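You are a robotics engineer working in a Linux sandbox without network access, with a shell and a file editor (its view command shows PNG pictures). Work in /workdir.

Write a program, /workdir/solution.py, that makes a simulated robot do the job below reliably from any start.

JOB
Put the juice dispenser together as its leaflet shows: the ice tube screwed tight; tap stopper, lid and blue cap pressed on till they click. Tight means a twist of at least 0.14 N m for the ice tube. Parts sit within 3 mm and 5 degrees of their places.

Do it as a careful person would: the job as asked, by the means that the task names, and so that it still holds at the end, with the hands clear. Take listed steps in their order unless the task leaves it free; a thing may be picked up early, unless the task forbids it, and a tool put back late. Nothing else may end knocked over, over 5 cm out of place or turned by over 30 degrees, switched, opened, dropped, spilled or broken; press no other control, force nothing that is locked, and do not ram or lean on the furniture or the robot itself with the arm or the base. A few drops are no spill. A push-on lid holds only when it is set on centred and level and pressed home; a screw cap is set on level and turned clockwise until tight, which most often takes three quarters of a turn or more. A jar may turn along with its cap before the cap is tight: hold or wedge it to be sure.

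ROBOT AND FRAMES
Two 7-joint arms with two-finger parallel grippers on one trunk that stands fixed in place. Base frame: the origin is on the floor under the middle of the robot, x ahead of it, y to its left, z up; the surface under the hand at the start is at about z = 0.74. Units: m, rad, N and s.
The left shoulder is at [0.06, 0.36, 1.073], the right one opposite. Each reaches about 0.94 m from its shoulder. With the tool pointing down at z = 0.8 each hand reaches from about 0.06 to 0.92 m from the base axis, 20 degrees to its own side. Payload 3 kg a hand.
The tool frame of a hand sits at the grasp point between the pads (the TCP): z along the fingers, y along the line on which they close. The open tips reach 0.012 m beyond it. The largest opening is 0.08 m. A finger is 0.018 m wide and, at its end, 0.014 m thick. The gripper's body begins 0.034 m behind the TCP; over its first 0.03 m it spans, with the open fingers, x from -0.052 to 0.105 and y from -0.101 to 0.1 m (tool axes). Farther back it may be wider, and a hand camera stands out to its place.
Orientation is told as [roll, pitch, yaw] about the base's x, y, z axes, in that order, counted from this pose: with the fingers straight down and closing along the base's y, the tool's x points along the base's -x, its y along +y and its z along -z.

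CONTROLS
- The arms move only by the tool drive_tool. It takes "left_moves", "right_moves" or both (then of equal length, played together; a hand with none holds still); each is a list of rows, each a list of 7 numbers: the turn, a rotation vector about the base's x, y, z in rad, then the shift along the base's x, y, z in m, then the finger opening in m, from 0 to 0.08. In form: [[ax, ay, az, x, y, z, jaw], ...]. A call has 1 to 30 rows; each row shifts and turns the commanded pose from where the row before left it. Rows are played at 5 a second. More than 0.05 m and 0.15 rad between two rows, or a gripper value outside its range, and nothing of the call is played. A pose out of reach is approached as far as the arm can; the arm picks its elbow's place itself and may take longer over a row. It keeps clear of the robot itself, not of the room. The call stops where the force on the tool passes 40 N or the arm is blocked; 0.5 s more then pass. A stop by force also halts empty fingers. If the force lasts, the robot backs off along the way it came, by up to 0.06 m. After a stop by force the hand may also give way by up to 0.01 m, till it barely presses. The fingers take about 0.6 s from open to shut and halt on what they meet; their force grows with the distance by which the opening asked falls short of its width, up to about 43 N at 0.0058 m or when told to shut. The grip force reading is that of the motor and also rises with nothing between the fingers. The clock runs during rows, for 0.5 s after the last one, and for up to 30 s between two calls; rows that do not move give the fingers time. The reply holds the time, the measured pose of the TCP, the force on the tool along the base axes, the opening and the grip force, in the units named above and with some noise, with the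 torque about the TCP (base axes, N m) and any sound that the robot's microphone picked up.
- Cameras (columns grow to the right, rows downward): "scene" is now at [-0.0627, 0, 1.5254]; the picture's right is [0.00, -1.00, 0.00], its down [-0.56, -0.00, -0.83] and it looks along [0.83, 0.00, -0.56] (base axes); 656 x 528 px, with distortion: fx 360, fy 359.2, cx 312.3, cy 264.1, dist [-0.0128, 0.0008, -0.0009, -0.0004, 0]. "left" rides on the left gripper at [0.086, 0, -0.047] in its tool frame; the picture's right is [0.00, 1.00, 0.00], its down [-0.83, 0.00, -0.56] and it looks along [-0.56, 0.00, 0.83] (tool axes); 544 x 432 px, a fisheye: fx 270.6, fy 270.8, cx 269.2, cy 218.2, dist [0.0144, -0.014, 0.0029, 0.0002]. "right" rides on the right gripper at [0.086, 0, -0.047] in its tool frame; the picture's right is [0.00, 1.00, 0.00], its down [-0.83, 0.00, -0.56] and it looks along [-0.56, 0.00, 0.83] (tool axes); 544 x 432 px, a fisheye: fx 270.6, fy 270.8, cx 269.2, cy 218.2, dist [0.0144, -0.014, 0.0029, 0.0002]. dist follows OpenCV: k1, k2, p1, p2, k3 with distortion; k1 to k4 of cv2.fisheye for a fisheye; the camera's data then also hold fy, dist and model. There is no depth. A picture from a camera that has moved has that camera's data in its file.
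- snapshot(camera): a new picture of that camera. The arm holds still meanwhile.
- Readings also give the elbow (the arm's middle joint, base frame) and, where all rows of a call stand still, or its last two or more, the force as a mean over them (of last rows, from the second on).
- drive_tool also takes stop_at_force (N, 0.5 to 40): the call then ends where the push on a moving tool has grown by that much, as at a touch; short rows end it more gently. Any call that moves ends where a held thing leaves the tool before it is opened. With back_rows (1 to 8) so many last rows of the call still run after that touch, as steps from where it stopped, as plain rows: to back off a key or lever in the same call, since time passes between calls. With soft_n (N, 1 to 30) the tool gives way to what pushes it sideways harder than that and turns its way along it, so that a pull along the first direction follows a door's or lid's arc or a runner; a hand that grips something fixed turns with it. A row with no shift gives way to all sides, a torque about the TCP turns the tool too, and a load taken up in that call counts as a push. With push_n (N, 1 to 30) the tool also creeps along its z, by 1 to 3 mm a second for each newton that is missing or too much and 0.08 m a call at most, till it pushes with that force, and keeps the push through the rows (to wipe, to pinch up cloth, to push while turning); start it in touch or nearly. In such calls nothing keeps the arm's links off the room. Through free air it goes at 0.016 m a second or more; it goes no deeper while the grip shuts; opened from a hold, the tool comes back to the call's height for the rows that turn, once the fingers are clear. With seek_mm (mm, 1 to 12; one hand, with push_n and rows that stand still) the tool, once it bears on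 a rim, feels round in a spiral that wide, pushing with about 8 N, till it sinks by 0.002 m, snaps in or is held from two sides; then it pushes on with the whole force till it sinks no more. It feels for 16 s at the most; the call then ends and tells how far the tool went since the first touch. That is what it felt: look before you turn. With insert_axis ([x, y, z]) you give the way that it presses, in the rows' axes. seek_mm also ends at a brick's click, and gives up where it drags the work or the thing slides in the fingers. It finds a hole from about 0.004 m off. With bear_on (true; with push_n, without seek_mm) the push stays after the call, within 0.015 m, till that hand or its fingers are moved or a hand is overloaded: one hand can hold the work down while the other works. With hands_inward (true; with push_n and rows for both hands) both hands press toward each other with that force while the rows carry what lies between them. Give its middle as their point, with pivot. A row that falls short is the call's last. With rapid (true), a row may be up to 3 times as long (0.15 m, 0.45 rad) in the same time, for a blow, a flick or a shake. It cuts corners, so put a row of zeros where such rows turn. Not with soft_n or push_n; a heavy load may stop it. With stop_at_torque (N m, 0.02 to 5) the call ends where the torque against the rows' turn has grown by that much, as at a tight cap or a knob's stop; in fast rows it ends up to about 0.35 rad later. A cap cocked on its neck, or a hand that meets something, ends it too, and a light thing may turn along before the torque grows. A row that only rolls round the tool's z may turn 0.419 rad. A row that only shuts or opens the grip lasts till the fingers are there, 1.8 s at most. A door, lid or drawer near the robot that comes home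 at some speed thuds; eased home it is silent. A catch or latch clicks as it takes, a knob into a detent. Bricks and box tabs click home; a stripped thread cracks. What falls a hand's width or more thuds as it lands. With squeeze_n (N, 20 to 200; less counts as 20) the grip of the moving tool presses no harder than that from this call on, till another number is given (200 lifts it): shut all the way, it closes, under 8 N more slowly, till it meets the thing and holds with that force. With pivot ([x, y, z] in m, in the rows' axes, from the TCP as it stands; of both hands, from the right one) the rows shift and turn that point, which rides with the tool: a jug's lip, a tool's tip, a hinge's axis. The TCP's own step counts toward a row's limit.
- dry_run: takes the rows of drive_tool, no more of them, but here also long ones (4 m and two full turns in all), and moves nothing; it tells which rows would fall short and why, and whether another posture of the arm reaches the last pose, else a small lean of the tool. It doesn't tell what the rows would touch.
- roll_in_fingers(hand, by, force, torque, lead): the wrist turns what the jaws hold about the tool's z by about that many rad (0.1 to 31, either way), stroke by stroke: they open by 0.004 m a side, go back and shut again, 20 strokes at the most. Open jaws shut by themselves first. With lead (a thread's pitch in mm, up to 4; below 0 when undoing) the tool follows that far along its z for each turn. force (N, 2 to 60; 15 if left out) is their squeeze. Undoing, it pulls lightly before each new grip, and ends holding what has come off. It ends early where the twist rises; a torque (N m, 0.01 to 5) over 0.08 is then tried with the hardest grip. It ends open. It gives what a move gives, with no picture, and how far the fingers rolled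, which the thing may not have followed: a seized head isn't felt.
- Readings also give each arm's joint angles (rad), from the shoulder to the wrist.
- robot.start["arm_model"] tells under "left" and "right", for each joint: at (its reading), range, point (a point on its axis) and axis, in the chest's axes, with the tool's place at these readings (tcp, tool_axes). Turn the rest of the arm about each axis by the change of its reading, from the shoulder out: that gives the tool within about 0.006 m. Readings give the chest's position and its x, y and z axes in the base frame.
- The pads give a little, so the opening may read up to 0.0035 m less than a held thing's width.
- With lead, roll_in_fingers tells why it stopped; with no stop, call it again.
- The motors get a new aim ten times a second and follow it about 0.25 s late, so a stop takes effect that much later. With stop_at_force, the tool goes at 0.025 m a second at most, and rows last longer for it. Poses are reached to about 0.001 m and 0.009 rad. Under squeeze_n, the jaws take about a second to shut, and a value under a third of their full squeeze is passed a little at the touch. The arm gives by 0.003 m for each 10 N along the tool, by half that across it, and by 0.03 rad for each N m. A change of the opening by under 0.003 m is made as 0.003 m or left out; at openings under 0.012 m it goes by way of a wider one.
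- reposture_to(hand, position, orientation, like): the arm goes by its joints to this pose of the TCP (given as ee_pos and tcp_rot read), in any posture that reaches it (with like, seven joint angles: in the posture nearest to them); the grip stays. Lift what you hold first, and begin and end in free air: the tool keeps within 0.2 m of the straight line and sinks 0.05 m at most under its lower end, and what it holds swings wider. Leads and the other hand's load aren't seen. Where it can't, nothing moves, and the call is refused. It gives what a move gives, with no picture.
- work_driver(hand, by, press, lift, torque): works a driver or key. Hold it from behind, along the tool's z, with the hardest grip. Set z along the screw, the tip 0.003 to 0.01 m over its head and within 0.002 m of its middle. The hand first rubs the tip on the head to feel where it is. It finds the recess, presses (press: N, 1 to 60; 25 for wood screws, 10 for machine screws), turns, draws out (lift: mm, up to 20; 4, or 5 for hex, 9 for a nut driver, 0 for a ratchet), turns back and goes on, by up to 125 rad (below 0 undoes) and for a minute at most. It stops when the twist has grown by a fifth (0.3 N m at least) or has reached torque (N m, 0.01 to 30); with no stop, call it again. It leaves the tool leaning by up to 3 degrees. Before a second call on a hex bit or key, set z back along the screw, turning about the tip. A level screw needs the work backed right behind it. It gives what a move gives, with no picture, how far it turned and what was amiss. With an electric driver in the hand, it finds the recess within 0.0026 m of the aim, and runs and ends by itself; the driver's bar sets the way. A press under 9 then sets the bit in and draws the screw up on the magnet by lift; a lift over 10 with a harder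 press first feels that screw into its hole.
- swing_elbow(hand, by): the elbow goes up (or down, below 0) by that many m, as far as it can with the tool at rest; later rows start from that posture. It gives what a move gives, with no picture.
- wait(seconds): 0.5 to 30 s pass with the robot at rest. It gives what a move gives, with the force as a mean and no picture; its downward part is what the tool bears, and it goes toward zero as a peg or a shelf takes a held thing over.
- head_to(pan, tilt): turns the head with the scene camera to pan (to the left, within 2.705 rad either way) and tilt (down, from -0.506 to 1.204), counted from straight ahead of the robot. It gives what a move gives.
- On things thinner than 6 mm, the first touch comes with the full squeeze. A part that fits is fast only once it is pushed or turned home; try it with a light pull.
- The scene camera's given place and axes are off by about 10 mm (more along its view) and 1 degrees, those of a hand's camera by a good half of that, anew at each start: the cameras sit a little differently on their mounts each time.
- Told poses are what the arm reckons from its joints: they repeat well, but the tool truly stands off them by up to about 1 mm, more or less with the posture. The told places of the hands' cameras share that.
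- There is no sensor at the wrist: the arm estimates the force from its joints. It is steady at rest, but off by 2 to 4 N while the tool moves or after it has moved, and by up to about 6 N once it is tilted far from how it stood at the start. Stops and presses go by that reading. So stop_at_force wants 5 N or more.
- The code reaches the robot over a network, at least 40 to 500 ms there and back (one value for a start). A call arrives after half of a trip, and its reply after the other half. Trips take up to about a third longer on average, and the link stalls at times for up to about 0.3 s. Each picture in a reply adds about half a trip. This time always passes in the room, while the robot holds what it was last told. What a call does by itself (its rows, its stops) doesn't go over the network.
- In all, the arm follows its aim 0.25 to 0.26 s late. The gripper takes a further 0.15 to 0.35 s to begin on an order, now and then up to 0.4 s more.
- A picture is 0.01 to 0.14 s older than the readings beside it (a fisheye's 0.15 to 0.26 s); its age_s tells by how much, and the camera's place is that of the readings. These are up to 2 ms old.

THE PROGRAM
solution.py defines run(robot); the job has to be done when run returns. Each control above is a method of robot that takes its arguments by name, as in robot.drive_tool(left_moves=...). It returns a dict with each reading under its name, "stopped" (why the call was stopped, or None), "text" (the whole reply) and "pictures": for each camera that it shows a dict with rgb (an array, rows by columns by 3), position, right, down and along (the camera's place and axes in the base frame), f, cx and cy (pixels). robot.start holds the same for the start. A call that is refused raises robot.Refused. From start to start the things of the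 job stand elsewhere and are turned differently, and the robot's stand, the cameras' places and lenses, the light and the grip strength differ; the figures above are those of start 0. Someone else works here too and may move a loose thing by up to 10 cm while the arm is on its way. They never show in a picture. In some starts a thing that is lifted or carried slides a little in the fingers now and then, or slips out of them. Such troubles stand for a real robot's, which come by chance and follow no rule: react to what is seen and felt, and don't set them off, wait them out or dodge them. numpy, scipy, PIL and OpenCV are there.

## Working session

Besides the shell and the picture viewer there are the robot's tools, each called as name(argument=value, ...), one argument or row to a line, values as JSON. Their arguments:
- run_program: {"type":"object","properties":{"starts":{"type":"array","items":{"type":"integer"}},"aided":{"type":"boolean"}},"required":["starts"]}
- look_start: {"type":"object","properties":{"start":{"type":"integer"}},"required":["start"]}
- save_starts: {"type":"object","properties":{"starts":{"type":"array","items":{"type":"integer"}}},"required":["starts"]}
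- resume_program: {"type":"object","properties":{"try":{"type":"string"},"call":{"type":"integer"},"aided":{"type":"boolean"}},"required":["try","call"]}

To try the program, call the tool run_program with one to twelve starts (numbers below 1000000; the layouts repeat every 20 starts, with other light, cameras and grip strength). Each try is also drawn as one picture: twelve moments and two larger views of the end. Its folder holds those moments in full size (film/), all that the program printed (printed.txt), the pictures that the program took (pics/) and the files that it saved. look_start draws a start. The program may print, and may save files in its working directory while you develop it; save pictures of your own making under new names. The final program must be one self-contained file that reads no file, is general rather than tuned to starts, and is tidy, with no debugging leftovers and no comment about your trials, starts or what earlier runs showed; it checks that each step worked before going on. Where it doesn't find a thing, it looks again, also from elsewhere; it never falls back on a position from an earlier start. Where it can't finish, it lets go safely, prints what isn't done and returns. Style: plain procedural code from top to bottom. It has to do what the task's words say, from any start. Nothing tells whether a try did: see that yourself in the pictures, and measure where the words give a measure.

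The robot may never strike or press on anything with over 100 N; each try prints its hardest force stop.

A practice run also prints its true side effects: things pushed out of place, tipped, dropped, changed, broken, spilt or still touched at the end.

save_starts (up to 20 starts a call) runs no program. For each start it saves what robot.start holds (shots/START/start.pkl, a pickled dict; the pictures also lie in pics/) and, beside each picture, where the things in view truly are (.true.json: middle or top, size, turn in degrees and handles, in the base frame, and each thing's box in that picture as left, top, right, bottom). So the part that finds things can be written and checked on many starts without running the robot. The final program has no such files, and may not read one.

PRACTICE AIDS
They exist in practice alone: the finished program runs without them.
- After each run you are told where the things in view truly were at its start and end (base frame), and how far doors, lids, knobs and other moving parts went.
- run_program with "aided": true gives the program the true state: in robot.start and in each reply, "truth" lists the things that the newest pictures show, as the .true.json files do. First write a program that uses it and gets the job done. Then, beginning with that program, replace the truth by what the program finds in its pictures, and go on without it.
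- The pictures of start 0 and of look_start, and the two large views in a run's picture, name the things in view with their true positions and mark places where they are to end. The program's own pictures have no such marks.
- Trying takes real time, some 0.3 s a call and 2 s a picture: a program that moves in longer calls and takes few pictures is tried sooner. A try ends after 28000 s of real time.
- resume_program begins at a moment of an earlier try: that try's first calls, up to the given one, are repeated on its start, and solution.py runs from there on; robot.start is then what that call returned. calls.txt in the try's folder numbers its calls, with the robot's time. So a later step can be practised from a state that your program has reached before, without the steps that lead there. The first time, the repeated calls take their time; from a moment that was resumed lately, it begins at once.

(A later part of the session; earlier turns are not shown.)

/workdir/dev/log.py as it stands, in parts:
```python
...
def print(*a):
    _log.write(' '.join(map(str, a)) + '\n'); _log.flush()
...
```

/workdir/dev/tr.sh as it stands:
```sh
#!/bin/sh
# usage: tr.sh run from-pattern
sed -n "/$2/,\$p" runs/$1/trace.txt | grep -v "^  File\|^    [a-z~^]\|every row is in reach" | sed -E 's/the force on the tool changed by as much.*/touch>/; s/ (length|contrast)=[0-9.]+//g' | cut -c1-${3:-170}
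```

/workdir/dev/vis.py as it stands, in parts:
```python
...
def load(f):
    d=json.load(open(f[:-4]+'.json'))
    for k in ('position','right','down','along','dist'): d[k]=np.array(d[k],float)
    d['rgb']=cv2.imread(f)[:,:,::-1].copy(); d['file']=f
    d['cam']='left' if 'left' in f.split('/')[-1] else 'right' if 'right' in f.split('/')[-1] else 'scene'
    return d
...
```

```bash
cd /workdir; sed -n 1,290p src/50_job.py
```

```text
# ---------------------------------------------------------------- the steps of the job

def swing_stand(robot, middle, shift, turn):
    """Tips the gripped end of the stand up, draws the stand along, turns it about its middle and lets it down."""
    hand = "left"
    start, stand = tool(hand), known["stand"]
    lifted = [(start[0] + share * 12 * MM * UP, start[1]) for share in (0, 0.33, 0.67, 1, 1)]
    shifted = [(lifted[-1][0] + share * shift, start[1]) for share in np.linspace(0, 1, 9)]
    swung = [nudged(shifted[-1], np.array([0, 0, 0, 0, 0, angle]), (middle + shift, np.eye(3)))
             for angle in np.linspace(0, turn, 2 + int(abs(turn) / 0.09))]
    drive(robot, hand, steps_along(lifted + shifted + swung), stop_at_force=20)
    if readings[hand + "_opening"] > 3 * MM:
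        position, axes = tool(hand)
        onward = axes @ start[1].T @ unit((start[0] - middle) * [1, 1, 0])
        feel(robot, hand, position + (position[2] - start[0][2]) * (1.2 * onward - UP), axes, 4 * MM, 20)
    position, axes = combined(tool(hand), relative(start, stand))
    note_place("stand", (position, turned(bearing(axes[:, 0]) * UP)))


def move_stand(robot, middle, grip, shift, turn):
    """Measures the stand from close and, unless it has moved, shifts and turns it by a grip and measures it anew."""
    hand, (place, across, width) = "left", grip
    facing, easy = bearing(known["stand"][1][:, 0]), easy_heading(hand, middle)
    heading = min(across * DEG + np.pi * np.arange(-3, 4), key=lambda angle: abs(facing + angle + turn / 2 - easy))
    grasp = np.array(place) * MM, pointing(heading)
    position, axes = combined(known["stand"], grasp)
    park(robot, "right")
    jaw[hand] = 0.05
    travel(robot, hand, position + 0.09 * UP, axes)
    if not seen_again(look(robot, hand), "stand"):
        search_built(robot, hand, "stand")
    position, axes = combined(known["stand"], grasp)
    if not is_at(hand, position + 0.09 * UP, axes, 6):
        return
    move(robot, hand, position + 0.03 * UP, axes)
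    if not feel(robot, hand, position, axes, 5 * MM, 8):
        set_jaw(robot, hand, 0, squeeze_n=200)
    if abs(readings[hand + "_opening"] / MM - width) < 3:
        swing_stand(robot, middle, shift, turn)
    set_jaw(robot, hand, 0.05)
    rise(robot, hand, 0.06)
    if not seen_again(view_from(robot, hand, known["stand"][0] + 0.08 * UP, 0, 0, 0.25, 0.95), "stand"):
        search_built(robot, hand, "stand")


def turn_stand(robot):
    """Sets the stand between the trays with its tap side toward the robot, where both hands can work at it.

    It is always drawn by the end that leads: pushed along with one end up, it would wedge on the table.
    """
    for _ in range(8):
        position, ahead = known["stand"][0], known["stand"][1][:, 0]
        middle, gap = position + 35 * MM * ahead, middle_of_trays()
        shift = np.array([max(np.clip(middle[0], 0.48, 0.62), gap[0] - 0.05), gap[1], middle[2]]) - middle
        turn, backward = wrapped(-160 * DEG - bearing(ahead)), max(-shift @ ahead, 0)
        if abs(turn + 5 * DEG) < 20 * DEG and np.linalg.norm(shift) < 0.05:
            return
        rest = shift + backward * ahead
        if backward > 0.03 and np.linalg.norm(rest) < 0.025:
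            move_stand(robot, middle, REAR_RIM, shift - rest, 0)
        else:
            move_stand(robot, middle, FORK, rest, 0 if backward > 0.03 else turn)
    raise RuntimeError("the stand could not be turned")


def grasp_at(name, pose, heading, tilt, tips):
    """The tool's pose that grips a part; the tank is taken by its wall, the others across their middle."""
    height = (tips + 12 * np.cos(tilt) + 9 * np.sin(tilt)) * MM
    if name == "tank":
        return combined(pose, (np.array([0, -59.7 * MM, height]), pointing(np.pi) @ turned([3 * DEG, 0, 0])))
    lean = Rotation.align_vectors([pose[1][:, 2]], [UP])[0].as_matrix()
    return pose[0] + height * pose[1][:, 2], lean @ pointing(heading, tilt)


def working_heading(name):
    """The heading of the hand as it sets a part in: from the tap's side, as straight as there is room for."""
    part, seat = PARTS[name], seat_of(name)
    if not part["peek"][0]:
        return bearing(seat[0] - shoulder(part["hand"])) * (part["hand"] == "right")

    def room(heading):
        pose = grasp_at(name, seat, heading, part["tilts"][0] * DEG, part["tips"][0])
        return min(clearance(part["hand"], *pose, part["opening"] * MM, (name, "stand", *placed)), 5 * MM)

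    return max(bearing(-seat[1][:, 0]) + np.array([0, -10, 10, -20, 20]) * DEG, key=room)


def top_grip(robot, name, tilts):
    """The tool's pose, in the part's frame, that takes it by its top with one of the tilts; None without room."""
    part, seat = PARTS[name], seat_of(name)
    hand, opening = part["hand"], part["opening"] * MM
    over_seat = seat[0] + (part["lead_in"] + 12) * MM * UP, seat[1]
    outward, at_seat = bearing(known[name][0] - shoulder(hand)), working_heading(name)

    def stations(choice):
        position, axes = grasp_at(name, known[name], *choice)
        return (position + 0.07 * UP, axes), (position, axes), grasp_at(name, over_seat, at_seat, *choice[1:])

    def room(choice):
        grasp = stations(choice)[1]
        floor = over_floor(hand, *grasp, opening) / MM
        return min(clearance(hand, *grasp, opening, (name, name + "'s peg")) / MM, 8 + 3 * floor)

    def cost(choice):
        heading, tilt, tips = choice
        reach, gap = [overreach(hand, *pose) / MM for pose in stations(choice)], room(choice)
        cramped = max(-370 - min(reach), 0) / 30
        return (3 * max(*reach, 0) + cramped - min(gap, 8) - 3 * min(gap, 2)
                + abs(heading - outward / 2) + 3 * tilt + 10 * max(tilt - 0.9, 0) + tips)

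    swings = range(-100, 131, 10)
    if lean_of(known[name]) > 5 * DEG:
        swings, tilts = range(-135, 225, 3), tilts + part.get("if_fallen", [])
    choices = [(outward + swing * DEG, tilt * DEG, tips) for swing in swings for tilt in tilts for tips in part["tips"]]
    choices.sort(key=cost)
    if room(choices[0]) < -2 or stations(choices[0])[1][1][2, 2] > -0.5:
        return None
    for choice in choices[:8] + choices[:1]:
        above, grasp, setting = stations(choice)
        if can_follow(robot, hand, [*route(hand, tool(hand), above), grasp, *route(hand, grasp, setting)]):
            break
    trace("grasp", None, None, how=np.array(choice) / [DEG, DEG, 1], room=room(choice), reach=overreach(hand, *grasp) / MM)
    return relative(known[name], grasp)


def poses_on_tray(hand, name, grip, opening):
    """The tool's poses that stand a part on the tray, as (awkwardness, pose), the best first.

    The part goes on its own place or, where it is held by its underside, upside down on a flat one that is free.
    """
    position, axes = home[name]
    if grip[1][2, 2] > 0.5:
        position = home["lid" if name in ("lid", "cap") else "cup"][0] + rims_of(name)[:, 2].max() * UP
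        axes = FINGERS_DOWN
    turns = range(-40, 41, 10) if name in FACING else range(0, 360, 15)
    poses = [combined((position, turned(turn * DEG * UP) @ axes), grip) for turn in turns]
    return sorted(((awkwardness(hand, name, pose, opening), pose) for pose in poses), key=lambda each: each[0])


def spare_grip(robot, hand, name):
    """The tool's pose, in the part's frame, that best takes a part which has fallen over; None if none does."""
    radius, height, width, least, most = SPARE_GRIPS[name]
    opening = (width + 16) * MM
    level = bearing(np.cross(known[name][1][:, 2], UP) @ known[name][1])
    choices = []
    for around in level + np.arange(0, 360, 15) * DEG:
        for lean in np.outer(np.arange(least, most + 1, 5), (DEG, -DEG)).flat:
            for heading in (around - np.pi / 2, around + np.pi / 2)[:2 if radius else 1]:
                grip = (radius * toward(around) + height * UP) * MM, pointing(heading, lean)
                position, axes = combined(known[name], grip)
                if axes[2, 2] < -0.6:
                    short = np.clip((MM - over_floor(hand, position, axes, opening)) / -axes[2, 2], 0, 12 * MM)
                    pose = position - short * axes[:, 2], axes
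                    askew = 0 if radius else abs(axes[2, 1])
                    cost = awkwardness(hand, name, pose, opening) + 0.3 * short / MM + 8 * askew
                    choices.append((cost, relative(known[name], pose)))
    choices = sorted(choices, key=lambda choice: choice[0])[:60]
    if name in TALL:
        choices.sort(key=lambda choice: choice[0] + poses_on_tray(hand, name, choice[1], opening)[0][0])
    for cost, grip in choices[:10]:
        position, axes = combined(known[name], grip)
        before = position - 0.07 * axes[:, 2], axes
        trace("spare", hand, None, cost=cost, at=position / MM, z=axes[:, 2] * 10, floor=over_floor(hand, position, axes, opening) / MM, room=clearance(hand, position, axes, opening, (name, name + "'s peg")) / MM) if grip is choices[0][1] or cost < 25 else 0
        way = [*route(hand, tool(hand), before), (position, axes), raised(hand, (position, axes), 1.0)]
        if cost < 25 and can_follow(robot, hand, way):
            return grip
    return None


def drag(robot, hand, name, headings, tilt, shift):
    """Sets the shut fingertips on a part's highest spot and shifts it under a light push; False without room."""
    rims = rims_of(name, known[name])
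    top = rims[rims[:, 2] > rims[:, 2].max() - 2 * MM].mean(0)
    poses = [grasp_at("", (top, np.eye(3)), heading, tilt, 0) for heading in headings]
    position, axes = min(poses, key=lambda pose: awkwardness(hand, name, pose, 0))
    if awkwardness(hand, name, (position, axes), 0) > 25:
        return False
    make_ready(robot, hand)
    set_jaw(robot, hand, 0, squeeze_n=200)
    travel(robot, hand, position + 0.03 * UP, axes)
    if feel(robot, hand, position - 0.025 * UP, axes, 3 * MM, 5):
        drive(robot, hand, [[0, 0, 0, *shift / 12]] * 12, push_n=6, insert_axis=[0, 0, -1])
    draw_back(robot, hand)
    in_vain.append((position, axes))
    return True


def nudge_in(robot, name):
    """Drags the grid, which lies askew on the cup, toward its place so that it drops in; False without room."""
    off = (seat_of(name)[0] - known[name][0]) * [1, 1, 0]
    headings = working_heading(name) + np.array([-10, 0, 10]) * DEG
    return drag(robot, PARTS[name]["hand"], name, headings, PARTS[name]["tilts"][0] * DEG, off + 3 * MM * unit(off))


def drag_free(robot, name):
    """Drags a part that no hand can get round into the open."""
    hand, rims, loose = PARTS[name]["hand"], rims_of(name, known[name]), set(PARTS) - {*placed, *TALL} | {name}

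    def openness(shift):
        """Loose parts in the way are pushed along; the tray's rim and all else must be kept off."""
        return np.prod([np.clip(gap_to_things(rims + share * shift, 0, apart_from), least, 15 * MM)
                        for share in (0.2, 0.5, 1) for apart_from, least in ((loose, MM / 10), ([name], 3 * MM))])

    headings = easy_heading(hand, known[name][0]) + np.arange(-120, 121, 15) * DEG
    drag(robot, hand, name, headings, 0, max(0.05 * toward(np.arange(0, 360, 15) * DEG), key=openness))


def holds(hand):
    return hand in held and abs(readings[hand + "_opening"] / MM - held[hand]["width"]) < 2


def close_on(robot, hand, name, grip, width, tries):
    """Feels its way over the last stretch to a part and grips it; the fingertips may touch down just before."""
    position, axes = combined(known[name], grip)
    if feel(robot, hand, position, axes, 5 * MM, 8):
        if not is_at(hand, position, axes, 3):
            raise RuntimeError(f"the hand touched something on its way to the {name}")
        move(robot, hand, tool(hand)[0] - 1.5 * MM * axes[:, 2], axes)
    pose = relative(tool(hand), known[name])
    set_jaw(robot, hand, 0, squeeze_n=PARTS[name]["squeeze"])
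    trace("shut", None, None, opening=readings[hand + "_opening"] / MM)
    if abs(readings[hand + "_opening"] / MM - width) > min(2.5, width / 2):
        raise RuntimeError(f"the fingers did not close on the {name}")
    held[hand] = dict(name=name, pose=pose, width=readings[hand + "_opening"] / MM, tries=tries)


def make_ready(robot, hand):
    park(robot, OTHER[hand])
    if is_twisted(hand):
        park(robot, hand)


def choose_grip(robot, name):
    """The hand, grip, width and opening that take a part as it lies, and how many tries at its seat that is good for.

    A grip with no tries only serves to stand the part on the tray or to turn it over.
    """
    part = PARTS[name]
    make_ready(robot, part["hand"])
    for tilts, tries in ((part["tilts"], 2), ([0, 15], 0))[:1 if name in TALL else 2]:
        if grip := top_grip(robot, name, tilts):
            return part["hand"], grip, part["width"], part["opening"], tries
    for hand in ("left", "right")[:1 if name in TALL else 2]:
        make_ready(robot, hand)
        if grip := spare_grip(robot, hand, name):
            return hand, grip, SPARE_GRIPS[name][2], SPARE_GRIPS[name][2] + 16, 0
    drag_free(robot, name)
    raise RuntimeError(f"the {name} lay where no hand could get round it")


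def confirm(robot, name):
    """Counts a part as placed if a picture shows it level in its place."""
    view, turn = look(robot, PARTS[name]["hand"]), 5 * (name in FACING)
    known[name] = seat_of(name)
    measure_seat(view, name)
    seat = known[name] = seat_of(name)
    pose = refitted(view, name, (2, 2, 2, 1, 1, turn), (8, 8, 7, 14, 14, turn), (middle_of(name, seat), seat[1]))
    trace("seat", None, None, off=(pose[0] - seat[0]) / MM, turn=turn_between(seat[1], pose[1]) / DEG)
    if not is_there([view], name, pose, 0.65) or np.linalg.norm(pose[0] - seat[0]) > 4 * MM or lean_of(pose) > 4 * DEG:
        raise RuntimeError(f"the {name} is not seen in its place")
    known[name] = seat[0], turned(bearing(pose[1][:, 0]) * UP)
    placed.append(name)


def pick(robot, name):
    """Goes near a part, measures it from there and, unless it has moved, grips it and lifts it."""
    if "tank" not in placed:
        turn_stand(robot)
    if name not in known:
        search(robot, name)
    if name == "grid" and is_near_seat(name, known[name], 25) and nudge_in(robot, name):
        return confirm(robot, name)
    hand, grip, width, opening, tries = choose_grip(robot, name)
    way_out, closing = -grip[1][:, 2], grip[1][:, 1]
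    if tries:
        way_out = UP if name == "tank" else unit(np.cross(closing, np.cross(known[name][1][2], closing)))

    def before(distance):
        return combined(known[name], (grip[0] + distance * way_out, grip[1]))

    jaw[hand] = opening * MM
    travel(robot, hand, *before(0.07))
    if not seen_again(look(robot, hand), name):
        raise RuntimeError(f"the {name} is not where it was")
    if is_at(hand, *before(0.07), 8):
        in_vain.append(before(0))
        move(robot, hand, *before(0.035))
        close_on(robot, hand, name, grip, width, tries)
        in_vain.pop()
```

```bash
cd /workdir; sed -n 291,560p src/50_job.py
```

```text
        if is_near_seat(name, known[name]):
            draw_back(robot, hand)
        else:
            rise(robot, hand, max(PARTS[name]["lead_in"] + 10, 35) * MM)


def pass_over(robot, name):
    """Turns a part over: the left hand, which holds its underside, gives it to the right one high over the table."""
    part = PARTS[name]
    park(robot, "right")
    park(robot, "left")
    swing_arm(robot, "left", OFFER_AT, OFFER_TURN, PASSING["left"])
    measure_grip(look(robot, "left"))
    across = bearing(held["left"]["pose"][1][1])
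    grip = grasp_at(name, (np.zeros(3), np.eye(3)), across, part["tilts"][-1] * DEG, part["tips"][0])
    position, axes = combined(known[name], (grip[0] + 0.12 * UP, grip[1]))
    set_jaw(robot, "right", part["opening"] * MM)
    swing_arm(robot, "right", position, Rotation.from_matrix(axes @ FINGERS_DOWN).as_euler("xyz"), PASSING["right"])
    move(robot, "right", *combined(known[name], (grip[0] + 0.03 * UP, grip[1])))
    close_on(robot, "right", name, grip, part["width"], 2)
    let_go(robot, "left")
    move(robot, "left", tool("left")[0] - 0.08 * known[name][1][:, 2], tool("left")[1])
    park(robot, "left")
    park(robot, "right")


def set_down(robot, name):
    """Stands the held part on the tray, from where it can be taken anew."""
    hand = next(iter(held))
    make_ready(robot, hand)
    choices = poses_on_tray(hand, name, inverse(held[hand]["pose"]), (held[hand]["width"] + 16) * MM)
    for _, (position, axes) in choices[:8] + choices[:1]:
        if can_follow(robot, hand, [*route(hand, tool(hand), (position + 0.05 * UP, axes)), (position, axes)]):
            break
    goal = combined((position, axes), held[hand]["pose"])
    in_vain.append((position, axes))
    travel(robot, hand, position + 0.05 * UP, axes)
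    measure_grip(look(robot, hand))
    position, axes = combined(goal, inverse(held[hand]["pose"]))
    move(robot, hand, position + 0.03 * UP, axes)
    feel(robot, hand, position - 4 * MM * UP, axes, 3 * MM, 6)
    trace("set down", name, known[name], proud=(known[name][0] - home[name][0]) / MM)
    in_vain.pop()
    let_go(robot, hand)
    known[name] = goal
    move(robot, hand, *raised(hand, (position - 0.05 * axes[:, 2], axes), position[2] + 0.04))
    rise(robot, hand, 0.03)


def tool_over_seat(name, heading, height):
    """The tool's pose that holds the part upright, at height over its place."""
    offset, grip_axes = held[PARTS[name]["hand"]]["pose"]
    position, axes = seat_of(name)
    if name == "tank":
        tool_axes = axes @ grip_axes.T
    else:
        upward = grip_axes[:, 2]
        sideways = unit(np.array([0, 1, 0]) - upward[1] * upward)
        tool_axes = turned(heading * UP) @ np.array([np.cross(sideways, upward), sideways, upward])
    return position + height * UP - tool_axes @ offset, tool_axes


def measure_seat(view, name):
    """Measures what takes a part, and tells whether it is in sight. The clear tank is centred by the stand."""
    if name != "stopper":
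        return seen_again(view, PARTS[name]["on"])
    if not seen_again(view, "stand"):
        return False
    tank = seat_of("tank")[0], known["tank"][1]
    known["tank"] = tank[0], fitted([view], "tank", tank, (0, 0, 1.5, 0, 0, 4))[1]
    return True


def line_up(robot, name):
    """Measures the held part and its place in one picture; tells whether the place is still about where it was."""
    hand, before = PARTS[name]["hand"], seat_of(name)[0]
    view = look(robot, hand)
    if not holds(hand):
        raise RuntimeError(f"the {name} slipped out of the fingers")
    if not measure_grip(view):
        held[hand]["tries"] = 0
        raise RuntimeError(f"the {name} has swung round in the fingers")
    if not measure_seat(view, name):
        draw_back(robot, hand)
        search_built(robot, hand, "stand" if name == "stopper" else PARTS[name]["on"])
        return False
    return np.linalg.norm(seat_of(name)[0] - before) < 10 * MM


def hold_tank(robot):
    """Rests the left fingers on the back of the tank's rim, so that the push on the tap cannot tip it."""
    hand = "left"
    jaw[hand] = 0.0
    rim = np.array([-60.5, 0, 150]) * MM, pointing(np.pi / 2, 25 * DEG)
    position, axes = combined(known["tank"], rim)
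    travel(robot, hand, position + 0.025 * UP, axes)
    if not feel(robot, hand, position - 6 * MM * UP, axes, 2 * MM, 6) or not is_at(hand, position, axes, 4):
        raise RuntimeError("the left fingers did not come to rest on the tank's rim")


def set_in(robot, name):
    """Carries the held part over its place, lines both up and lowers it till it rests."""
    part = PARTS[name]
    hand, (back, sideways, up) = part["hand"], np.array(part["peek"]) * MM
    for _ in range(3):
        heading = working_heading(name)
        position, axes = tool_over_seat(name, heading, up)
        ahead = heading_of(hand, position, axes)
        position = position - back * toward(ahead) + SIDE[hand] * sideways * toward(ahead + np.pi / 2)
        travel(robot, hand, within_reach(hand, position, axes), axes)
        if line_up(robot, name):
            break
    else:
        raise RuntimeError(f"the {part['on']} does not stay where it was seen")
    if name == "stopper":
        hold_tank(robot)
    hover = (part["lead_in"] + 10) * MM
    position, axes = tool_over_seat(name, heading, hover)
    if back:
        move(robot, hand, position - 0.6 * back * toward(ahead), axes)
    else:
        move(robot, hand, *raised(hand, (position, axes), tool(hand)[0][2]))
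    move(robot, hand, position, axes)
    if not line_up(robot, name):
        raise RuntimeError(f"the {part['on']} has moved")
    move(robot, hand, *tool_over_seat(name, heading, hover - 7 * MM))
    feel(robot, hand, *tool_over_seat(name, heading, -6 * MM), 2 * MM, 6)
    trace("lowered", None, None, proud=(known[name][0] - seat_of(name)[0]) / MM, heard=str(heard))
    if not holds(hand) or not -3.5 < (known[name][0] - seat_of(name)[0])[2] / MM < part["play"] + 3:
        raise RuntimeError(f"the {name} did not go into its place")


def clicked():
    return any("snap" in sound or "click" in sound for sound in heard)


def press_home(robot, name):
    """Presses the part straight down, harder each time, till it clicks."""
    hand = PARTS[name]["hand"]
    if name == "stopper":
        drive(robot, "left", [np.zeros(6)] * 8, push_n=15, insert_axis=[0, 0, -1], bear_on=True)
    for force in (27, 30):
        if not clicked():
            drive(robot, hand, [np.zeros(6)] * 20, push_n=force, insert_axis=[0, 0, -1])
    if not clicked():
        pushing = max(readings[hand + "_wrist_force"][2], 0)
        drive(robot, hand, [[0, 0, 0, 0, 0, -0.5 * MM]] * 28, stop_at_force=36 - pushing)
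    trace("pressed", None, None, proud=(known[name][0] - seat_of(name)[0]) / MM, force=np.array(readings[hand + "_wrist_force"]), heard=str(heard))
    if not clicked():
        raise RuntimeError(f"the {name} did not click")


def screw_tight(robot):
    """Turns the tube down its two turns of thread, till the twist has risen; a tube that jams early is undone."""
    grip, rolled = held.pop("left"), 0.0
    for _ in range(2):
        reply = robot.roll_in_fingers(hand="left", by=20, force=20, torque=TIGHT, lead=2)
        stopped, rolled = noted(reply) or "", rolled + abs(reply["fingers rolled"])
        trace("rolled", None, None, rolled=rolled, stopped=stopped, heard=str(heard))
        if "torque" in stopped and rolled > 8:
            return
        if stopped:
            noted(robot.roll_in_fingers(hand="left", by=-rolled - 2, force=40, lead=-2))
            break
    set_jaw(robot, "left", 0)
    held["left"] = grip
    raise RuntimeError("the tube did not screw down tight")


def draw_back(robot, hand):
    """Takes a hand up and away from its work; one that leans also goes back, from under what is over it."""
    position, axes = tool(hand)
    back = -0.06 * axes[:, 2] * [1, 1, 0]
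    if np.linalg.norm(back) > 0.02:
        move(robot, hand, position + 0.025 * UP, axes)
        move(robot, hand, position + back + 0.03 * UP, axes)
    move(robot, hand, *raised(hand, (position + back, axes), min(position[2] + 0.08, 1.25)))


def let_go(robot, hand):
    held.pop(hand, None)
    set_jaw(robot, hand, min(max(readings[hand + "_opening"] + 16 * MM, 32 * MM), 0.08))


def fit_part(robot, name):
    """Sets the held part in, fastens it and checks it."""
    hand = PARTS[name]["hand"]
    held[hand]["tries"] -= 1
    set_in(robot, name)
    if name in PRESSED:
        press_home(robot, name)
    if name == "tube":
        screw_tight(robot)
    let_go(robot, hand)
    if name in (*PRESSED, "tube"):
        known[name] = seat_of(name)
        placed.append(name)
    draw_back(robot, hand)
    if name not in placed:
        confirm(robot, name)


def recover(robot, name):
    """Gets both hands clear after trouble with a part, and finds the part anew unless it is still held."""
    hand = PARTS[name]["hand"]
    noted(robot.wait(seconds=1))
    for each in (hand, OTHER[hand]):
        if each not in parked:
            if not holds(each) and (each in held or jaw[each] == 0):
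                let_go(robot, each)
            if not succeeds(robot, draw_back, each):
                park(robot, each)
    make_ready(robot, hand)
    if not held and name not in placed:
        search(robot, name)


def next_step(name):
    hand = PARTS[name]["hand"]
    if hand not in held:
        return pass_over if held else pick
    return fit_part if held[hand]["tries"] else set_down


def see_through(robot, name):
    """Takes a part's steps till it is in its place, and recovers from trouble; at worst it lays the part down."""
    heard.clear()
    in_vain.clear()
    troubles = 0
    for _ in range(24):
        step = next_step(name) if troubles < 8 else set_down if held else None
        if name in placed or not step:
            break
        if not succeeds(robot, step, name):
            troubles += 1 if succeeds(robot, recover, name) else 3
    return name in placed


def assemble(robot):
    survey_trays(robot)
    for survey in (survey_left, survey_right):
        if not any(succeeds(robot, survey, swing) for swing in (0, 15, -15)):
            return
    home.update({name: known[name] for name in PARTS})
    for name in PARTS:
        trace("=====", name, None)
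        if not see_through(robot, name):
            return


def run(robot):
    readings.update(robot.start)
    for camera in ("scene", *SIDE):
        mount[camera], table[camera] = np.zeros(6), 0.74
    jaw.update(left=0.08, right=0.08)
    succeeds(robot, assemble)
    for hand in SIDE:
        succeeds(robot, park, hand)
    missing = [name for name in PARTS if name not in placed]
    print("Not done: " + ", ".join(missing) + "." if missing else "The dispenser is put together.")
```

```bash
cd /workdir; cp -r src src_v6; sh dev/tr.sh 049_start314 "= lid" 220 | grep -v "is_there\|^\[view" | head -80; ls runs/049_start314
```

```text
  ===== lid 
  grasp  how=(18.4 0.0 19.5) room=26.92 reach=-202.39
  shut  opening=54.90
    <call 202 wait t=389.4: heard: thud>
Trouble: the lid slipped out of the fingers
  resting lid ERR(-0.6 0.9 -0.0) tilt 3.0/3 share=0.94 lean=3.04
Trouble: the lid lay where no hand could get round it
  resting lid ERR(-0.7 0.8 0.0) tilt 3.1/3 share=0.94 lean=3.08
Trouble: the lid lay where no hand could get round it
  resting lid ERR(-0.6 0.8 0.1) tilt 3.1/3 share=0.93 lean=3.14
Trouble: the lid lay where no hand could get round it
  resting lid ERR(-0.6 1.0 0.3) tilt 3.1/3 share=0.93 lean=3.10
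Trouble: the lid lay where no hand could get round it
  resting lid ERR(-0.7 1.1 0.2) tilt 3.1/3 share=0.94 lean=3.10
Trouble: the lid lay where no hand could get round it
  resting lid ERR(-0.7 0.8 0.2) tilt 3.1/3 share=0.94 lean=3.05
Trouble: the lid lay where no hand could get round it
  resting lid ERR(-0.9 0.8 0.1) tilt 3.1/3 share=0.94 lean=3.11
Trouble: the lid lay where no hand could get round it
  resting lid ERR(-0.6 0.9 0.3) tilt 3.1/3 share=0.93 lean=3.14
Not done: lid, cap.
  END dispenser stand (466.0 216.0 808.0) yaw -69.0 tilt 0 [0.74, 0.877]
  END drip cup (408.0 193.0 762.0) yaw -70.0 tilt 0 [0.752, 0.772]
  END drip grid (409.0 193.0 771.0) yaw -22.0 tilt 0 [0.766, 0.777]
  END dispenser tank (478.0 220.0 912.0) yaw -71.0 tilt 0 [0.845, 0.98]
  END tap stopper (408.0 195.0 882.0) yaw -71.0 tilt 0 [0.867, 0.898]
  END ice tube (500.0 227.0 934.0) yaw -108.0 tilt 0 [0.85, 1.018]
  END dispenser lid (593.0 133.0 758.0) yaw -52.0 tilt 3 [0.739, 0.777]
  END ice tube cap (475.0 -125.0 753.0) yaw -90.0 tilt 0 [0.744, 0.762]
calls.txt
film
film.png
moves.txt
pics
printed.txt
solution.py
trace.txt
view000.pkl
view001.pkl
view002.pkl
view003.pkl
view004.pkl
view005.pkl
view006.pkl
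view007.pkl
view008.pkl
view009.pkl
view010.pkl
view011.pkl
view012.pkl
view013.pkl
view014.pkl
view015.pkl
view016.pkl
view017.pkl
view018.pkl
view019.pkl
view020.pkl
view021.pkl
view022.pkl
view023.pkl
view024.pkl
view025.pkl
view026.pkl
view027.pkl
view028.pkl
view029.pkl
view030.pkl
view031.pkl
view032.pkl
view033.pkl
view034.pkl
view035.pkl
view036.pkl
view037.pkl
view038.pkl
view039.pkl
view040.pkl
view041.pkl
view042.pkl
view043.pkl
view044.pkl
view045.pkl
view046.pkl
view047.pkl
view048.pkl
view049.pkl
view050.pkl
view051.pkl
view052.pkl
view053.pkl
view054.pkl
view055.pkl
view056.pkl
view057.pkl
view058.pkl
view059.pkl
view060.pkl
view061.pkl
view062.pkl
view063.pkl
view064.pkl
```

View /workdir/runs/049_start314/film.png

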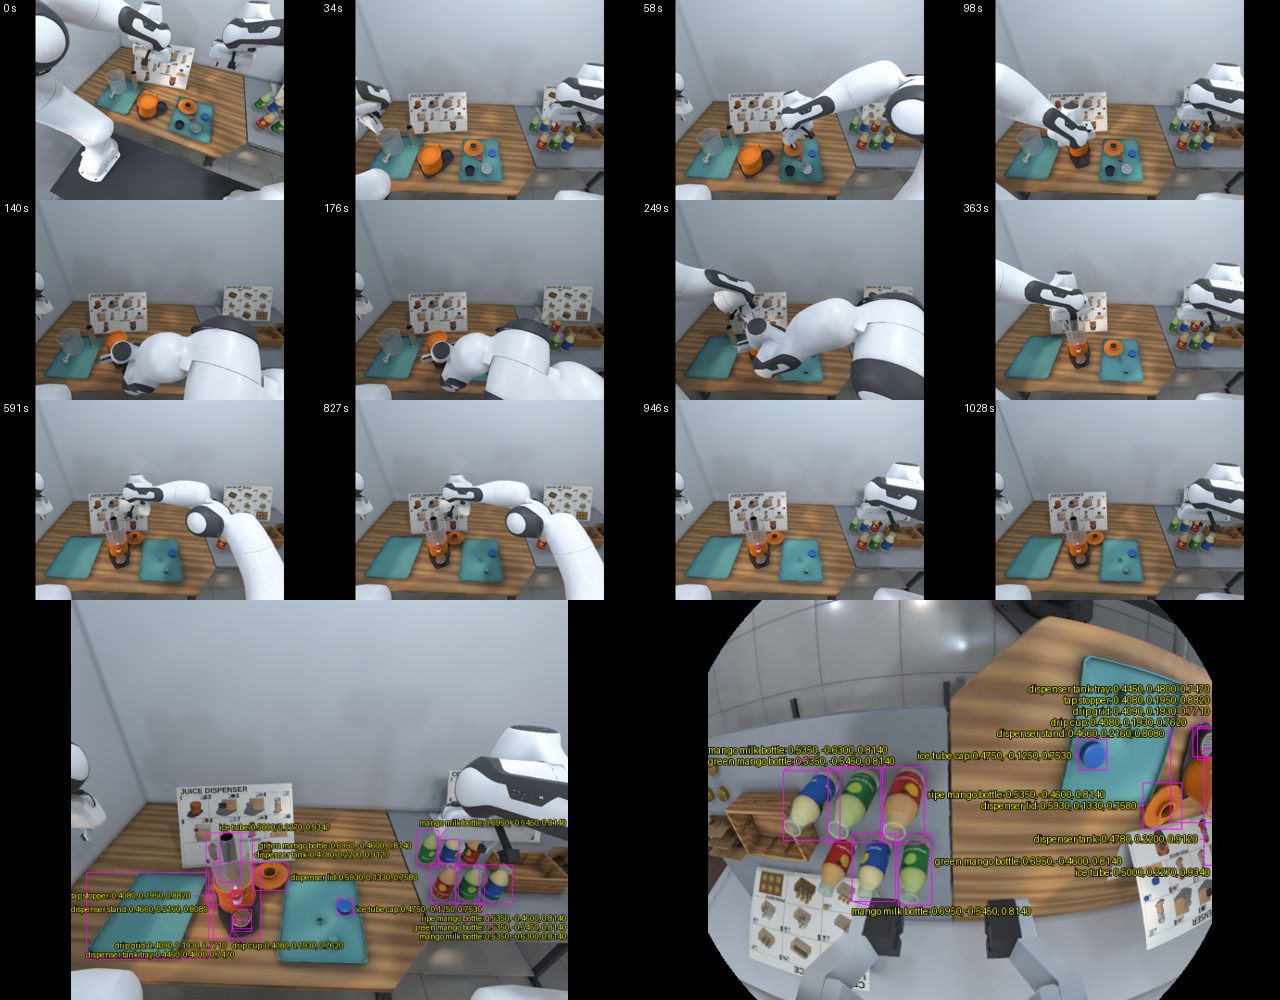

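```bash
cd /workdir; ls shots | head -30; python3 - <<'E'
import json,glob
for s in range(20):
    fs=glob.glob(f'shots/{s}/**/*scene*.true.json',recursive=True)
    if not fs: print(s,'none'); continue
    d=json.load(open(fs[0]))
    if s==0: print(type(d), (d if isinstance(d,list) else d).__repr__()[:2500])
E
```

```text
0
1
10
11
12
13
14
15
16
17
18
19
2
3
4
5
6
7
8
9
<class 'dict'> {'time_s': 0.0, 'things': [{'name': 'dispenser stand', 'centre': [0.761, 0.157, 0.808], 'size': [0.132, 0.202, 0.137], 'yaw': 82.0, 'tilt': 0, 'foot_top_z': [0.74, 0.877], 'box': [228, 287, 278, 350]}, {'name': 'drip cup', 'centre': [0.653, -0.084, 0.754], 'size': [0.058, 0.058, 0.02], 'yaw': -92.0, 'tilt': 0, 'foot_top_z': [0.744, 0.764], 'box': [327, 338, 348, 359]}, {'name': 'drip grid', 'centre': [0.652, -0.179, 0.773], 'size': [0.058, 0.058, 0.011], 'yaw': -92.0, 'tilt': 0, 'foot_top_z': [0.768, 0.779], 'box': [361, 335, 382, 352]}, {'name': 'dispenser tank', 'centre': [0.757, 0.461, 0.811], 'size': [0.124, 0.17, 0.135], 'yaw': -91.0, 'tilt': 0, 'foot_top_z': [0.744, 0.879], 'handles': [[0.779, 0.4, 0.871]], 'box': [125, 273, 178, 344]}, {'name': 'tap stopper', 'centre': [0.721, -0.146, 0.759], 'size': [0.028, 0.028, 0.031], 'yaw': -92.0, 'tilt': 0, 'foot_top_z': [0.744, 0.775], 'box': [351, 323, 361, 333]}, {'name': 'ice tube', 'centre': [0.818, 0.339, 0.828], 'size': [0.04, 0.04, 0.168], 'yaw': -91.0, 'tilt': 0, 'foot_top_z': [0.744, 0.912], 'box': [189, 288, 208, 316]}, {'name': 'dispenser lid', 'centre': [0.81, -0.106, 0.759], 'size': [0.13, 0.13, 0.03], 'yaw': -92.0, 'tilt': 0, 'foot_top_z': [0.744, 0.774], 'handles': [[0.81, -0.106, 0.768]], 'box': [320, 297, 361, 325]}, {'name': 'ice tube cap', 'centre': [0.768, -0.228, 0.753], 'size': [0.05, 0.05, 0.018], 'yaw': -92.0, 'tilt':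 0, 'foot_top_z': [0.744, 0.762], 'box': [373, 313, 389, 328]}, {'name': 'dispenser parts tray', 'centre': [0.74, -0.152, 0.754], 'size': [0.25, 0.29, 0.028], 'yaw': -92.0, 'tilt': 0, 'foot_top_z': [0.74, 0.768], 'box': [315, 295, 407, 368]}, {'name': 'dispenser tank tray', 'centre': [0.735, 0.421, 0.747], 'size': [0.25, 0.29, 0.014], 'yaw': -91.0, 'tilt': 0, 'foot_top_z': [0.74, 0.754], 'box': [104, 297, 218, 371]}]}
```

```bash
cd /workdir; cat dev/mk.sh dev/mk3.sh; ls dev; cat dev/lab3.py 2>/dev/null | head -120
```

```text
#!/bin/sh
cd /workdir; cat src/*.py dev/log.py > solution.py; python3 -m py_compile solution.py
#!/bin/sh
( cat src/*.py dev/log.py; echo "PLAN = $1"; cat dev/lab3.py ) > solution.py
a.png
aided.py
b.png
ba.py
base.py
c.png
cal.pkl
cams.py
d.png
ev.py
ev2.py
final.py
fk.py
geo.py
ik.py
lab1.py
lab2.py
lab3.py
lab4.py
lab5.py
log.py
mk.sh
mk3.sh
mk4.sh
mv.sh
o1.txt
o2.txt
off.py
ortho.py
ov.py
shapes.py
sheet.py
sheet0.png
sheet1.png
sheet2.png
sheet3.png
shp.py
side.py
solution_038.py
st.py
sub.py
t1.py
t10.py
t11.py
t12.py
t13.py
t14.py
t15.py
t16.py
t17.py
t18.py
t19.py
t2.py
t20.py
t21.py
t22.py
t23.py
t24.py
t3.py
t4.py
t5.py
t6.py
t7.py
t8.py
t9.py
t_survey.py
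tab.py
tr.sh
unused.py
view.py
vis.py

# ---- lab: knocks parts over once, after their first pick
_pick = pick
_plan = {}
def _flip(robot, name):
    r, h, w, _, _ = SPARE_GRIPS[name]
    park(robot, 'left'); park(robot, 'right')
    measure_grip(look(robot, 'right'))
    heading = bearing(-held['right']['pose'][1][0])
    back = {'cup': 6, 'grid': 11, 'cap': 5, 'stopper': 0, 'lid': 0}[name]
    y = toward(heading); z = UP
    grip = (r * y + (h - back) * UP) * MM, np.column_stack([np.cross(y, z), y, z])
    offer = np.array(OFFER_AT), Rotation.from_euler('xyz', OFFER_TURN).as_matrix() @ FINGERS_DOWN
    p, a = combined(combined(offer, inverse(grip)), inverse(held['right']['pose']))
    swing_arm(robot, 'right', p, Rotation.from_matrix(a @ FINGERS_DOWN).as_euler('xyz'), PASSING['right'])
    set_jaw(robot, 'left', (w + 16) * MM)
    swing_arm(robot, 'left', offer[0] + [0, 0.12, 0], OFFER_TURN, PASSING['left'])
    move(robot, 'left', *combined(known[name], (grip[0] - 0.03 * UP, grip[1])))
    close_on(robot, 'left', name, grip, w, 0)
    let_go(robot, 'right')
    move(robot, 'right', tool('right')[0] + 0.08 * known[name][1][:, 2], tool('right')[1])
    park(robot, 'right'); park(robot, 'left')
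    top = rims_of(name)[:, 2].max()
    spot = home['lid' if name in ('lid', 'cap') else 'cup'][0] + (top + 0.002) * UP
    poses = [combined((spot, turned(t * DEG * UP) @ turned([np.pi, 0, 0])), grip) for t in range(0, 360, 10)]
    p, a = min(poses, key=lambda q: awkwardness('left', name, q, (w + 16) * MM))
    travel(robot, 'left', p + 0.04 * UP, a); feel(robot, 'left', p, a, 4 * MM, 6)
    let_go(robot, 'left'); rise(robot, 'left', 0.08)
def _side(robot, name):
    hand = PARTS[name]['hand']
    if name == 'tube':
        travel(robot, hand, known['tank tray'][0] + [-0.05, -0.03, 0.148], pointing(0.2, -28 * DEG), 0.93)
    elif name == 'tank':
        h = _rng.uniform(-1.2, 0.3); t = _rng.choice([-1, 1]) * 48 * DEG
        a = pointing(h, t); p = known['tank tray'][0] + [-0.03, 0.0, 0]
        low = rims_of(name, combined((p, a), held[hand]['pose']))
        travel(robot, hand, p - (low.mean(0) - p) * [1, 1, 0] + (p[2] + 0.012 - low[:, 2].min()) * UP, a, 0.93)
    else:
        spot = home['lid' if name == 'cap' else 'cup'][0]
        travel(robot, hand, spot + [0.01, -0.01, 0.027 if name == 'stopper' else 0.045], pointing(-0.7, (-50 if name == 'stopper' else -57) * DEG), 0.86)
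    set_jaw(robot, hand, 0.075)
    if name == 'tank': rise(robot, hand, 0.1)
_drive = drive
_left = {}
_LEN = dict(cup=0.33, grid=0.42, tank=0.6, stopper=0.5, tube=0.68, lid=0.68, cap=0.7)
def drive(robot, hand, steps, **options):
    name = held[hand]['name'] if hand in held else None
    if name in _left and len(steps):
        cum = np.cumsum(np.linalg.norm(np.array(steps)[:, 3:], axis=1))
        if cum[-1] > _left[name]:
            k = int(np.argmax(cum > _left.pop(name))); print('  LAB lets go of', name, 'row', k, 'of', len(steps))
            rows = [[*map(float, s), 0.0 if i < max(k - 1, 0) else 0.08] for i, s in enumerate(list(steps[:k + 2]) + [np.zeros(6)] * 2)]
            noted(robot.drive_tool(**{hand + '_moves': rows[-30:]}))
            print('  LAB at', _fmt(tool(hand)[0] / MM), 'seat', _fmt(seat_of(name)[0] / MM))
            return 'LAB left the tool'
        _left[name] -= cum[-1]
    return _drive(robot, hand, steps, **options)
def _toss(robot, name):
    hand = PARTS[name]['hand']; p, a = tool(hand)
    travel(robot, hand, p + 0.03 * toward(_rng.uniform(0, 7)) + 0.03 * UP, a @ turned([0, _rng.uniform(-0.3, 0.5), 0]))
    set_jaw(robot, hand, 0.08)
def pick(robot, name):
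    if _plan.get(name) == 'off': _off.add(name); _plan.pop(name)
    if _plan.get(name) in ('drop', 'late'):
        _left[name] = _LEN[name] * _rng.uniform(0.05 if _plan.pop(name) == 'drop' else 0.6, 0.92)
    _pick(robot, name)
    if held and name in _plan:
        mode = _plan.pop(name); print('  LAB', name, mode)
        {'flip': _flip, 'side': _side, 'toss': _toss}[mode](robot, name)
        raise RuntimeError('LAB dropped the ' + name)
_tos = tool_over_seat
_bias = {}
def tool_over_seat(name, heading, height):
    p, a = _tos(name, heading, height)
    return p + _bias.get(name, 0), a
_fit = fit_part
def fit_part(robot, name):
    if name in _off:
        _off.discard(name); _bias[name] = _rng.uniform(4.5, 8) * MM * toward(_rng.uniform(0, 7)); print('  LAB bias', _fmt(_bias[name] / MM))
        pl = PARTS[name]['play']; PARTS[name]['play'] = 9
        try: _fit(robot, name)
        finally: _bias.clear(); PARTS[name]['play'] = pl
    else: _fit(robot, name)
_off = set()
_skipped = set()
_see = see_through
def see_through(robot, name):
    if _plan.get('stop') == name: return False
    if name == 'cup' and not _plan: _init(robot)
    return True if _plan.get(name) == 'skip' else _see(robot, name)
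def _init(robot):
    global _rng
    seed = int(abs(np.sum(robot.start['left_ee_pos']) + np.sum(robot.start['right_ee_pos']) + robot.start['pictures']['scene']['rgb'].mean()) * 1e4)
    _rng = np.random.default_rng(seed); _plan.update(PLAN[seed % len(PLAN)], done=1); print('  PLAN', _plan)
```

```bash
cd /workdir; python3 - <<'E'
import json,glob
for s in range(20):
    out={}
    for f in glob.glob(f'shots/{s}/**/*.true.json',recursive=True):
        for t in json.load(open(f))['things']: out[t['name']]=t
    names=[n for n in out if 'leaf' in n or 'sheet' in n]
    print(s,[(n,out[n]['centre'],out[n]['size'],out[n]['yaw'],out[n]['tilt']) for n in names], [(out[n]['centre'][:2],out[n]['yaw']) for n in out if 'dispenser' in n and 'tray' in n])
E
cat dev/log.py; cat runs/049_start314/printed.txt | tail -20
```

```text
0 [] [([0.74, -0.152], -92.0), ([0.735, 0.421], -91.0)]
1 [('dispenser leaflet', [0.783, 0.066, 0.873], [0.42, 0.193, 0.265], -89.0, 0)] [([0.498, -0.181], -89.0), ([0.482, 0.384], -81.0)]
2 [('dispenser leaflet', [0.743, 0.042, 0.873], [0.42, 0.193, 0.265], -83.0, 0)] [([0.444, -0.197], -90.0)]
3 [('dispenser leaflet', [0.849, 0.141, 0.873], [0.42, 0.193, 0.265], -81.0, 0)] [([0.542, -0.109], -85.0), ([0.531, 0.428], -88.0)]
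4 [('dispenser leaflet', [0.771, 0.14, 0.873], [0.42, 0.193, 0.265], -92.0, 0)] [([0.492, -0.222], -92.0), ([0.499, 0.327], -92.0)]
5 [('dispenser leaflet', [0.729, 0.25, 0.873], [0.42, 0.193, 0.265], -93.0, 0)] [([0.428, 0.548], -96.0), ([0.438, -0.013], -92.0)]
6 [('dispenser leaflet', [0.774, 0.058, 0.873], [0.42, 0.193, 0.265], -90.0, 0)] [([0.494, -0.163], -90.0), ([0.495, 0.355], -93.0)]
7 [('dispenser leaflet', [0.74, 0.129, 0.873], [0.42, 0.193, 0.265], -99.0, 0)] [([0.444, 0.396], -93.0), ([0.448, -0.086], -90.0)]
8 [] [([0.695, -0.15], -90.0), ([0.697, 0.395], -90.0)]
9 [('dispenser leaflet', [0.798, 0.166, 0.873], [0.42, 0.193, 0.265], -94.0, 0)] [([0.482, 0.443], -86.0), ([0.495, -0.11], -94.0)]
10 [('dispenser leaflet', [0.745, 0.233, 0.873], [0.42, 0.193, 0.265], -83.0, 0)] [([0.436, -0.023], -92.0), ([0.442, 0.529], -94.0)]
11 [('dispenser leaflet', [0.73, 0.114, 0.873], [0.42, 0.193, 0.265], -90.0, 0)] [([0.448, -0.132], -89.0), ([0.453, 0.486], -90.0)]
12 [('dispenser leaflet', [0.754, 0.196, 0.873], [0.42, 0.193, 0.265], -95.0, 0)] [([0.449, -0.107], -88.0)]
13 [('dispenser leaflet', [0.859, 0.205, 0.873], [0.42, 0.193, 0.265], -84.0, 0)] [([0.544, -0.084], -94.0)]
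14 [('dispenser leaflet', [0.742, 0.268, 0.873], [0.42, 0.193, 0.265], -83.0, 0)] [([0.445, 0.48], -90.0), ([0.445, -0.05], -90.0)]
15 [('dispenser leaflet', [0.799, 0.185, 0.873], [0.42, 0.193, 0.265], -90.0, 0)] [([0.489, -0.059], -92.0), ([0.468, 0.499], -88.0)]
16 [('dispenser leaflet', [0.801, 0.078, 0.873], [0.42, 0.193, 0.265], -95.0, 0)] [([0.475, 0.397], -90.0), ([0.497, -0.154], -90.0)]
17 [('dispenser leaflet', [0.828, 0.037, 0.873], [0.42, 0.193, 0.265], -86.0, 0)] [([0.542, -0.18], -89.0), ([0.535, 0.406], -93.0)]
18 [('dispenser leaflet', [0.786, 0.178, 0.873], [0.42, 0.193, 0.265], -84.0, 0)] [([0.482, 0.426], -93.0), ([0.493, -0.074], -89.0)]
19 [('dispenser leaflet', [0.838, 0.09, 0.873], [0.42, 0.193, 0.265], -87.0, 0)] [([0.546, -0.104], -89.0), ([0.53, 0.471], -90.0)]


# ---- development logging
import pickle as _pickle, copy as _copy, traceback as _tb
_views = []
_look = look
_truth = {}
_TN={'stand':'dispenser stand','cup':'drip cup','grid':'drip grid','tank':'dispenser tank','stopper':'tap stopper','tube':'ice tube','lid':'dispenser lid','cap':'ice tube cap','parts tray':'dispenser parts tray','tank tray':'dispenser tank tray'}
_log = open('trace.txt', 'w')
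def print(*a):
    _log.write(' '.join(map(str, a)) + '\n'); _log.flush()
def look(robot, camera):
    snap = robot.snapshot
    got = {}
    class P:
        def wait(self, **k): return robot.wait(**k)
        def snapshot(self, **k):
            got.update(snap(**k)); return got
    view = _look(P(), camera)
    t = got.get('truth') or []
    for e in t: _truth[e['name']] = e
    d = {k: v for k, v in view.items() if k not in ('image', 'grain', 'rgb')}
    d.update(png=cv2.imencode('.png', view['rgb'][:, :, ::-1])[1], truth=t, known=_copy.deepcopy(known), held=_copy.deepcopy(held), mount=_copy.deepcopy(mount), table=dict(table), clock=readings['clock'], told=got['pictures'][camera]['position'])
    _pickle.dump(d, open('view%03d.pkl' % len(_views), 'wb'))
    print('[view %d %s t=%.0f call %d]' % (len(_views), camera, readings['clock'], _calls[0]))
    _views.append(1)
    return view
def _fmt(v):
    if isinstance(v, np.ndarray): return '(' + ' '.join('%.1f' % x for x in v) + ')'
    if isinstance(v, (float, np.floating)): return '%.2f' % v
    return str(v)
def trace(tag, name, pose, **k):
    s = '  ' + tag + ' ' + (name or '')
    t = _truth.get(_TN.get(name))
    if t and pose is not None:
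        a = np.radians(t['yaw'] - 90); c = np.array([*t['centre'][:2], t['foot_top_z'][0]])
        mid = pose[0] + pose[1] @ np.array([{'stand': 0.035, 'tank': 0.0235}.get(name, 0), 0, t['size'][2] / 2])
        s += ' ERR' + _fmt((mid - t['centre']) / MM)
        if name in FACING: s += ' yaw %.1f' % (wrapped(bearing(pose[1][:, 0]) - a) / DEG)
        tilt = np.degrees(np.arccos(min(1, pose[1][2, 2])))
        if tilt > 0.05 or t['tilt']: s += ' tilt %.1f/%s' % (tilt, t['tilt'])
    elif pose is not None: s += ' at' + _fmt(pose[0] / MM)
    print(s + ' ' + ' '.join(a + '=' + _fmt(b) for a, b in k.items()))
_calls = [0]
_cl = open('moves.txt', 'w')
_run = run
def run(robot):
    class W:
        start = robot.start
        Refused = robot.Refused
        def __getattr__(self, n):
            f = getattr(robot, n)
            def g(**k):
                r = f(**k); _calls[0] += 1
                if 'clock' in r and n not in ('wait', 'snapshot', 'dry_run'):
                    h = k.get('hand') or ('left' if 'left_moves' in k else 'right')
                    _cl.write('%d %s %s t=%.1f %s rot%s open %.1f grip %.0f F%s M%s q%s %s\n' % (_calls[0], n[:5], h[0], r['clock'], _fmt(np.array(r[h + '_ee_pos']) / MM), _fmt(np.degrees(r[h + '_tcp_rot'])), r[h + '_opening'] / MM, r[h + '_grip_force'], _fmt(np.array(r[h + '_wrist_force'])), np.round(r[h + '_moment'], 2), np.round(r[h + '_joint angles'], 2), {a: b for a, b in k.items() if 'moves' not in a and a != 'hand'})); _cl.flush()
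                odd = [l for l in r.get('text', '').split('\n') if l.startswith(('stopped', 'heard')) or 'short' in l]
                if odd and n != 'dry_run': print('    <call %d %s t=%s: %s>' % (_calls[0], n, r.get('clock'), ' | '.join(odd)[:230]))
                return r
            return g
    try:
        _run(W())
    except Exception:
        print(_tb.format_exc()[-900:])
    try:
        t = robot.snapshot(camera='scene').get('truth') or []
        for e in t:
            if e['name'] in _TN.values() and 'tray' not in e['name']: print('  END', e['name'], _fmt(np.array(e['centre']) / MM), 'yaw', e['yaw'], 'tilt', e['tilt'], e['foot_top_z'])
    except Exception: pass
    import builtins
    builtins.print(''.join(l for l in open('trace.txt') if not l.startswith((' ', '[', '='))) [-600:])
Trouble: the lid slipped out of the fingers
Trouble: the lid lay where no hand could get round it
Trouble: the lid lay where no hand could get round it
Trouble: the lid lay where no hand could get round it
Trouble: the lid lay where no hand could get round it
Trouble: the lid lay where no hand could get round it
Trouble: the lid lay where no hand could get round it
Trouble: the lid lay where no hand could get round it
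Not done: lid, cap.
```

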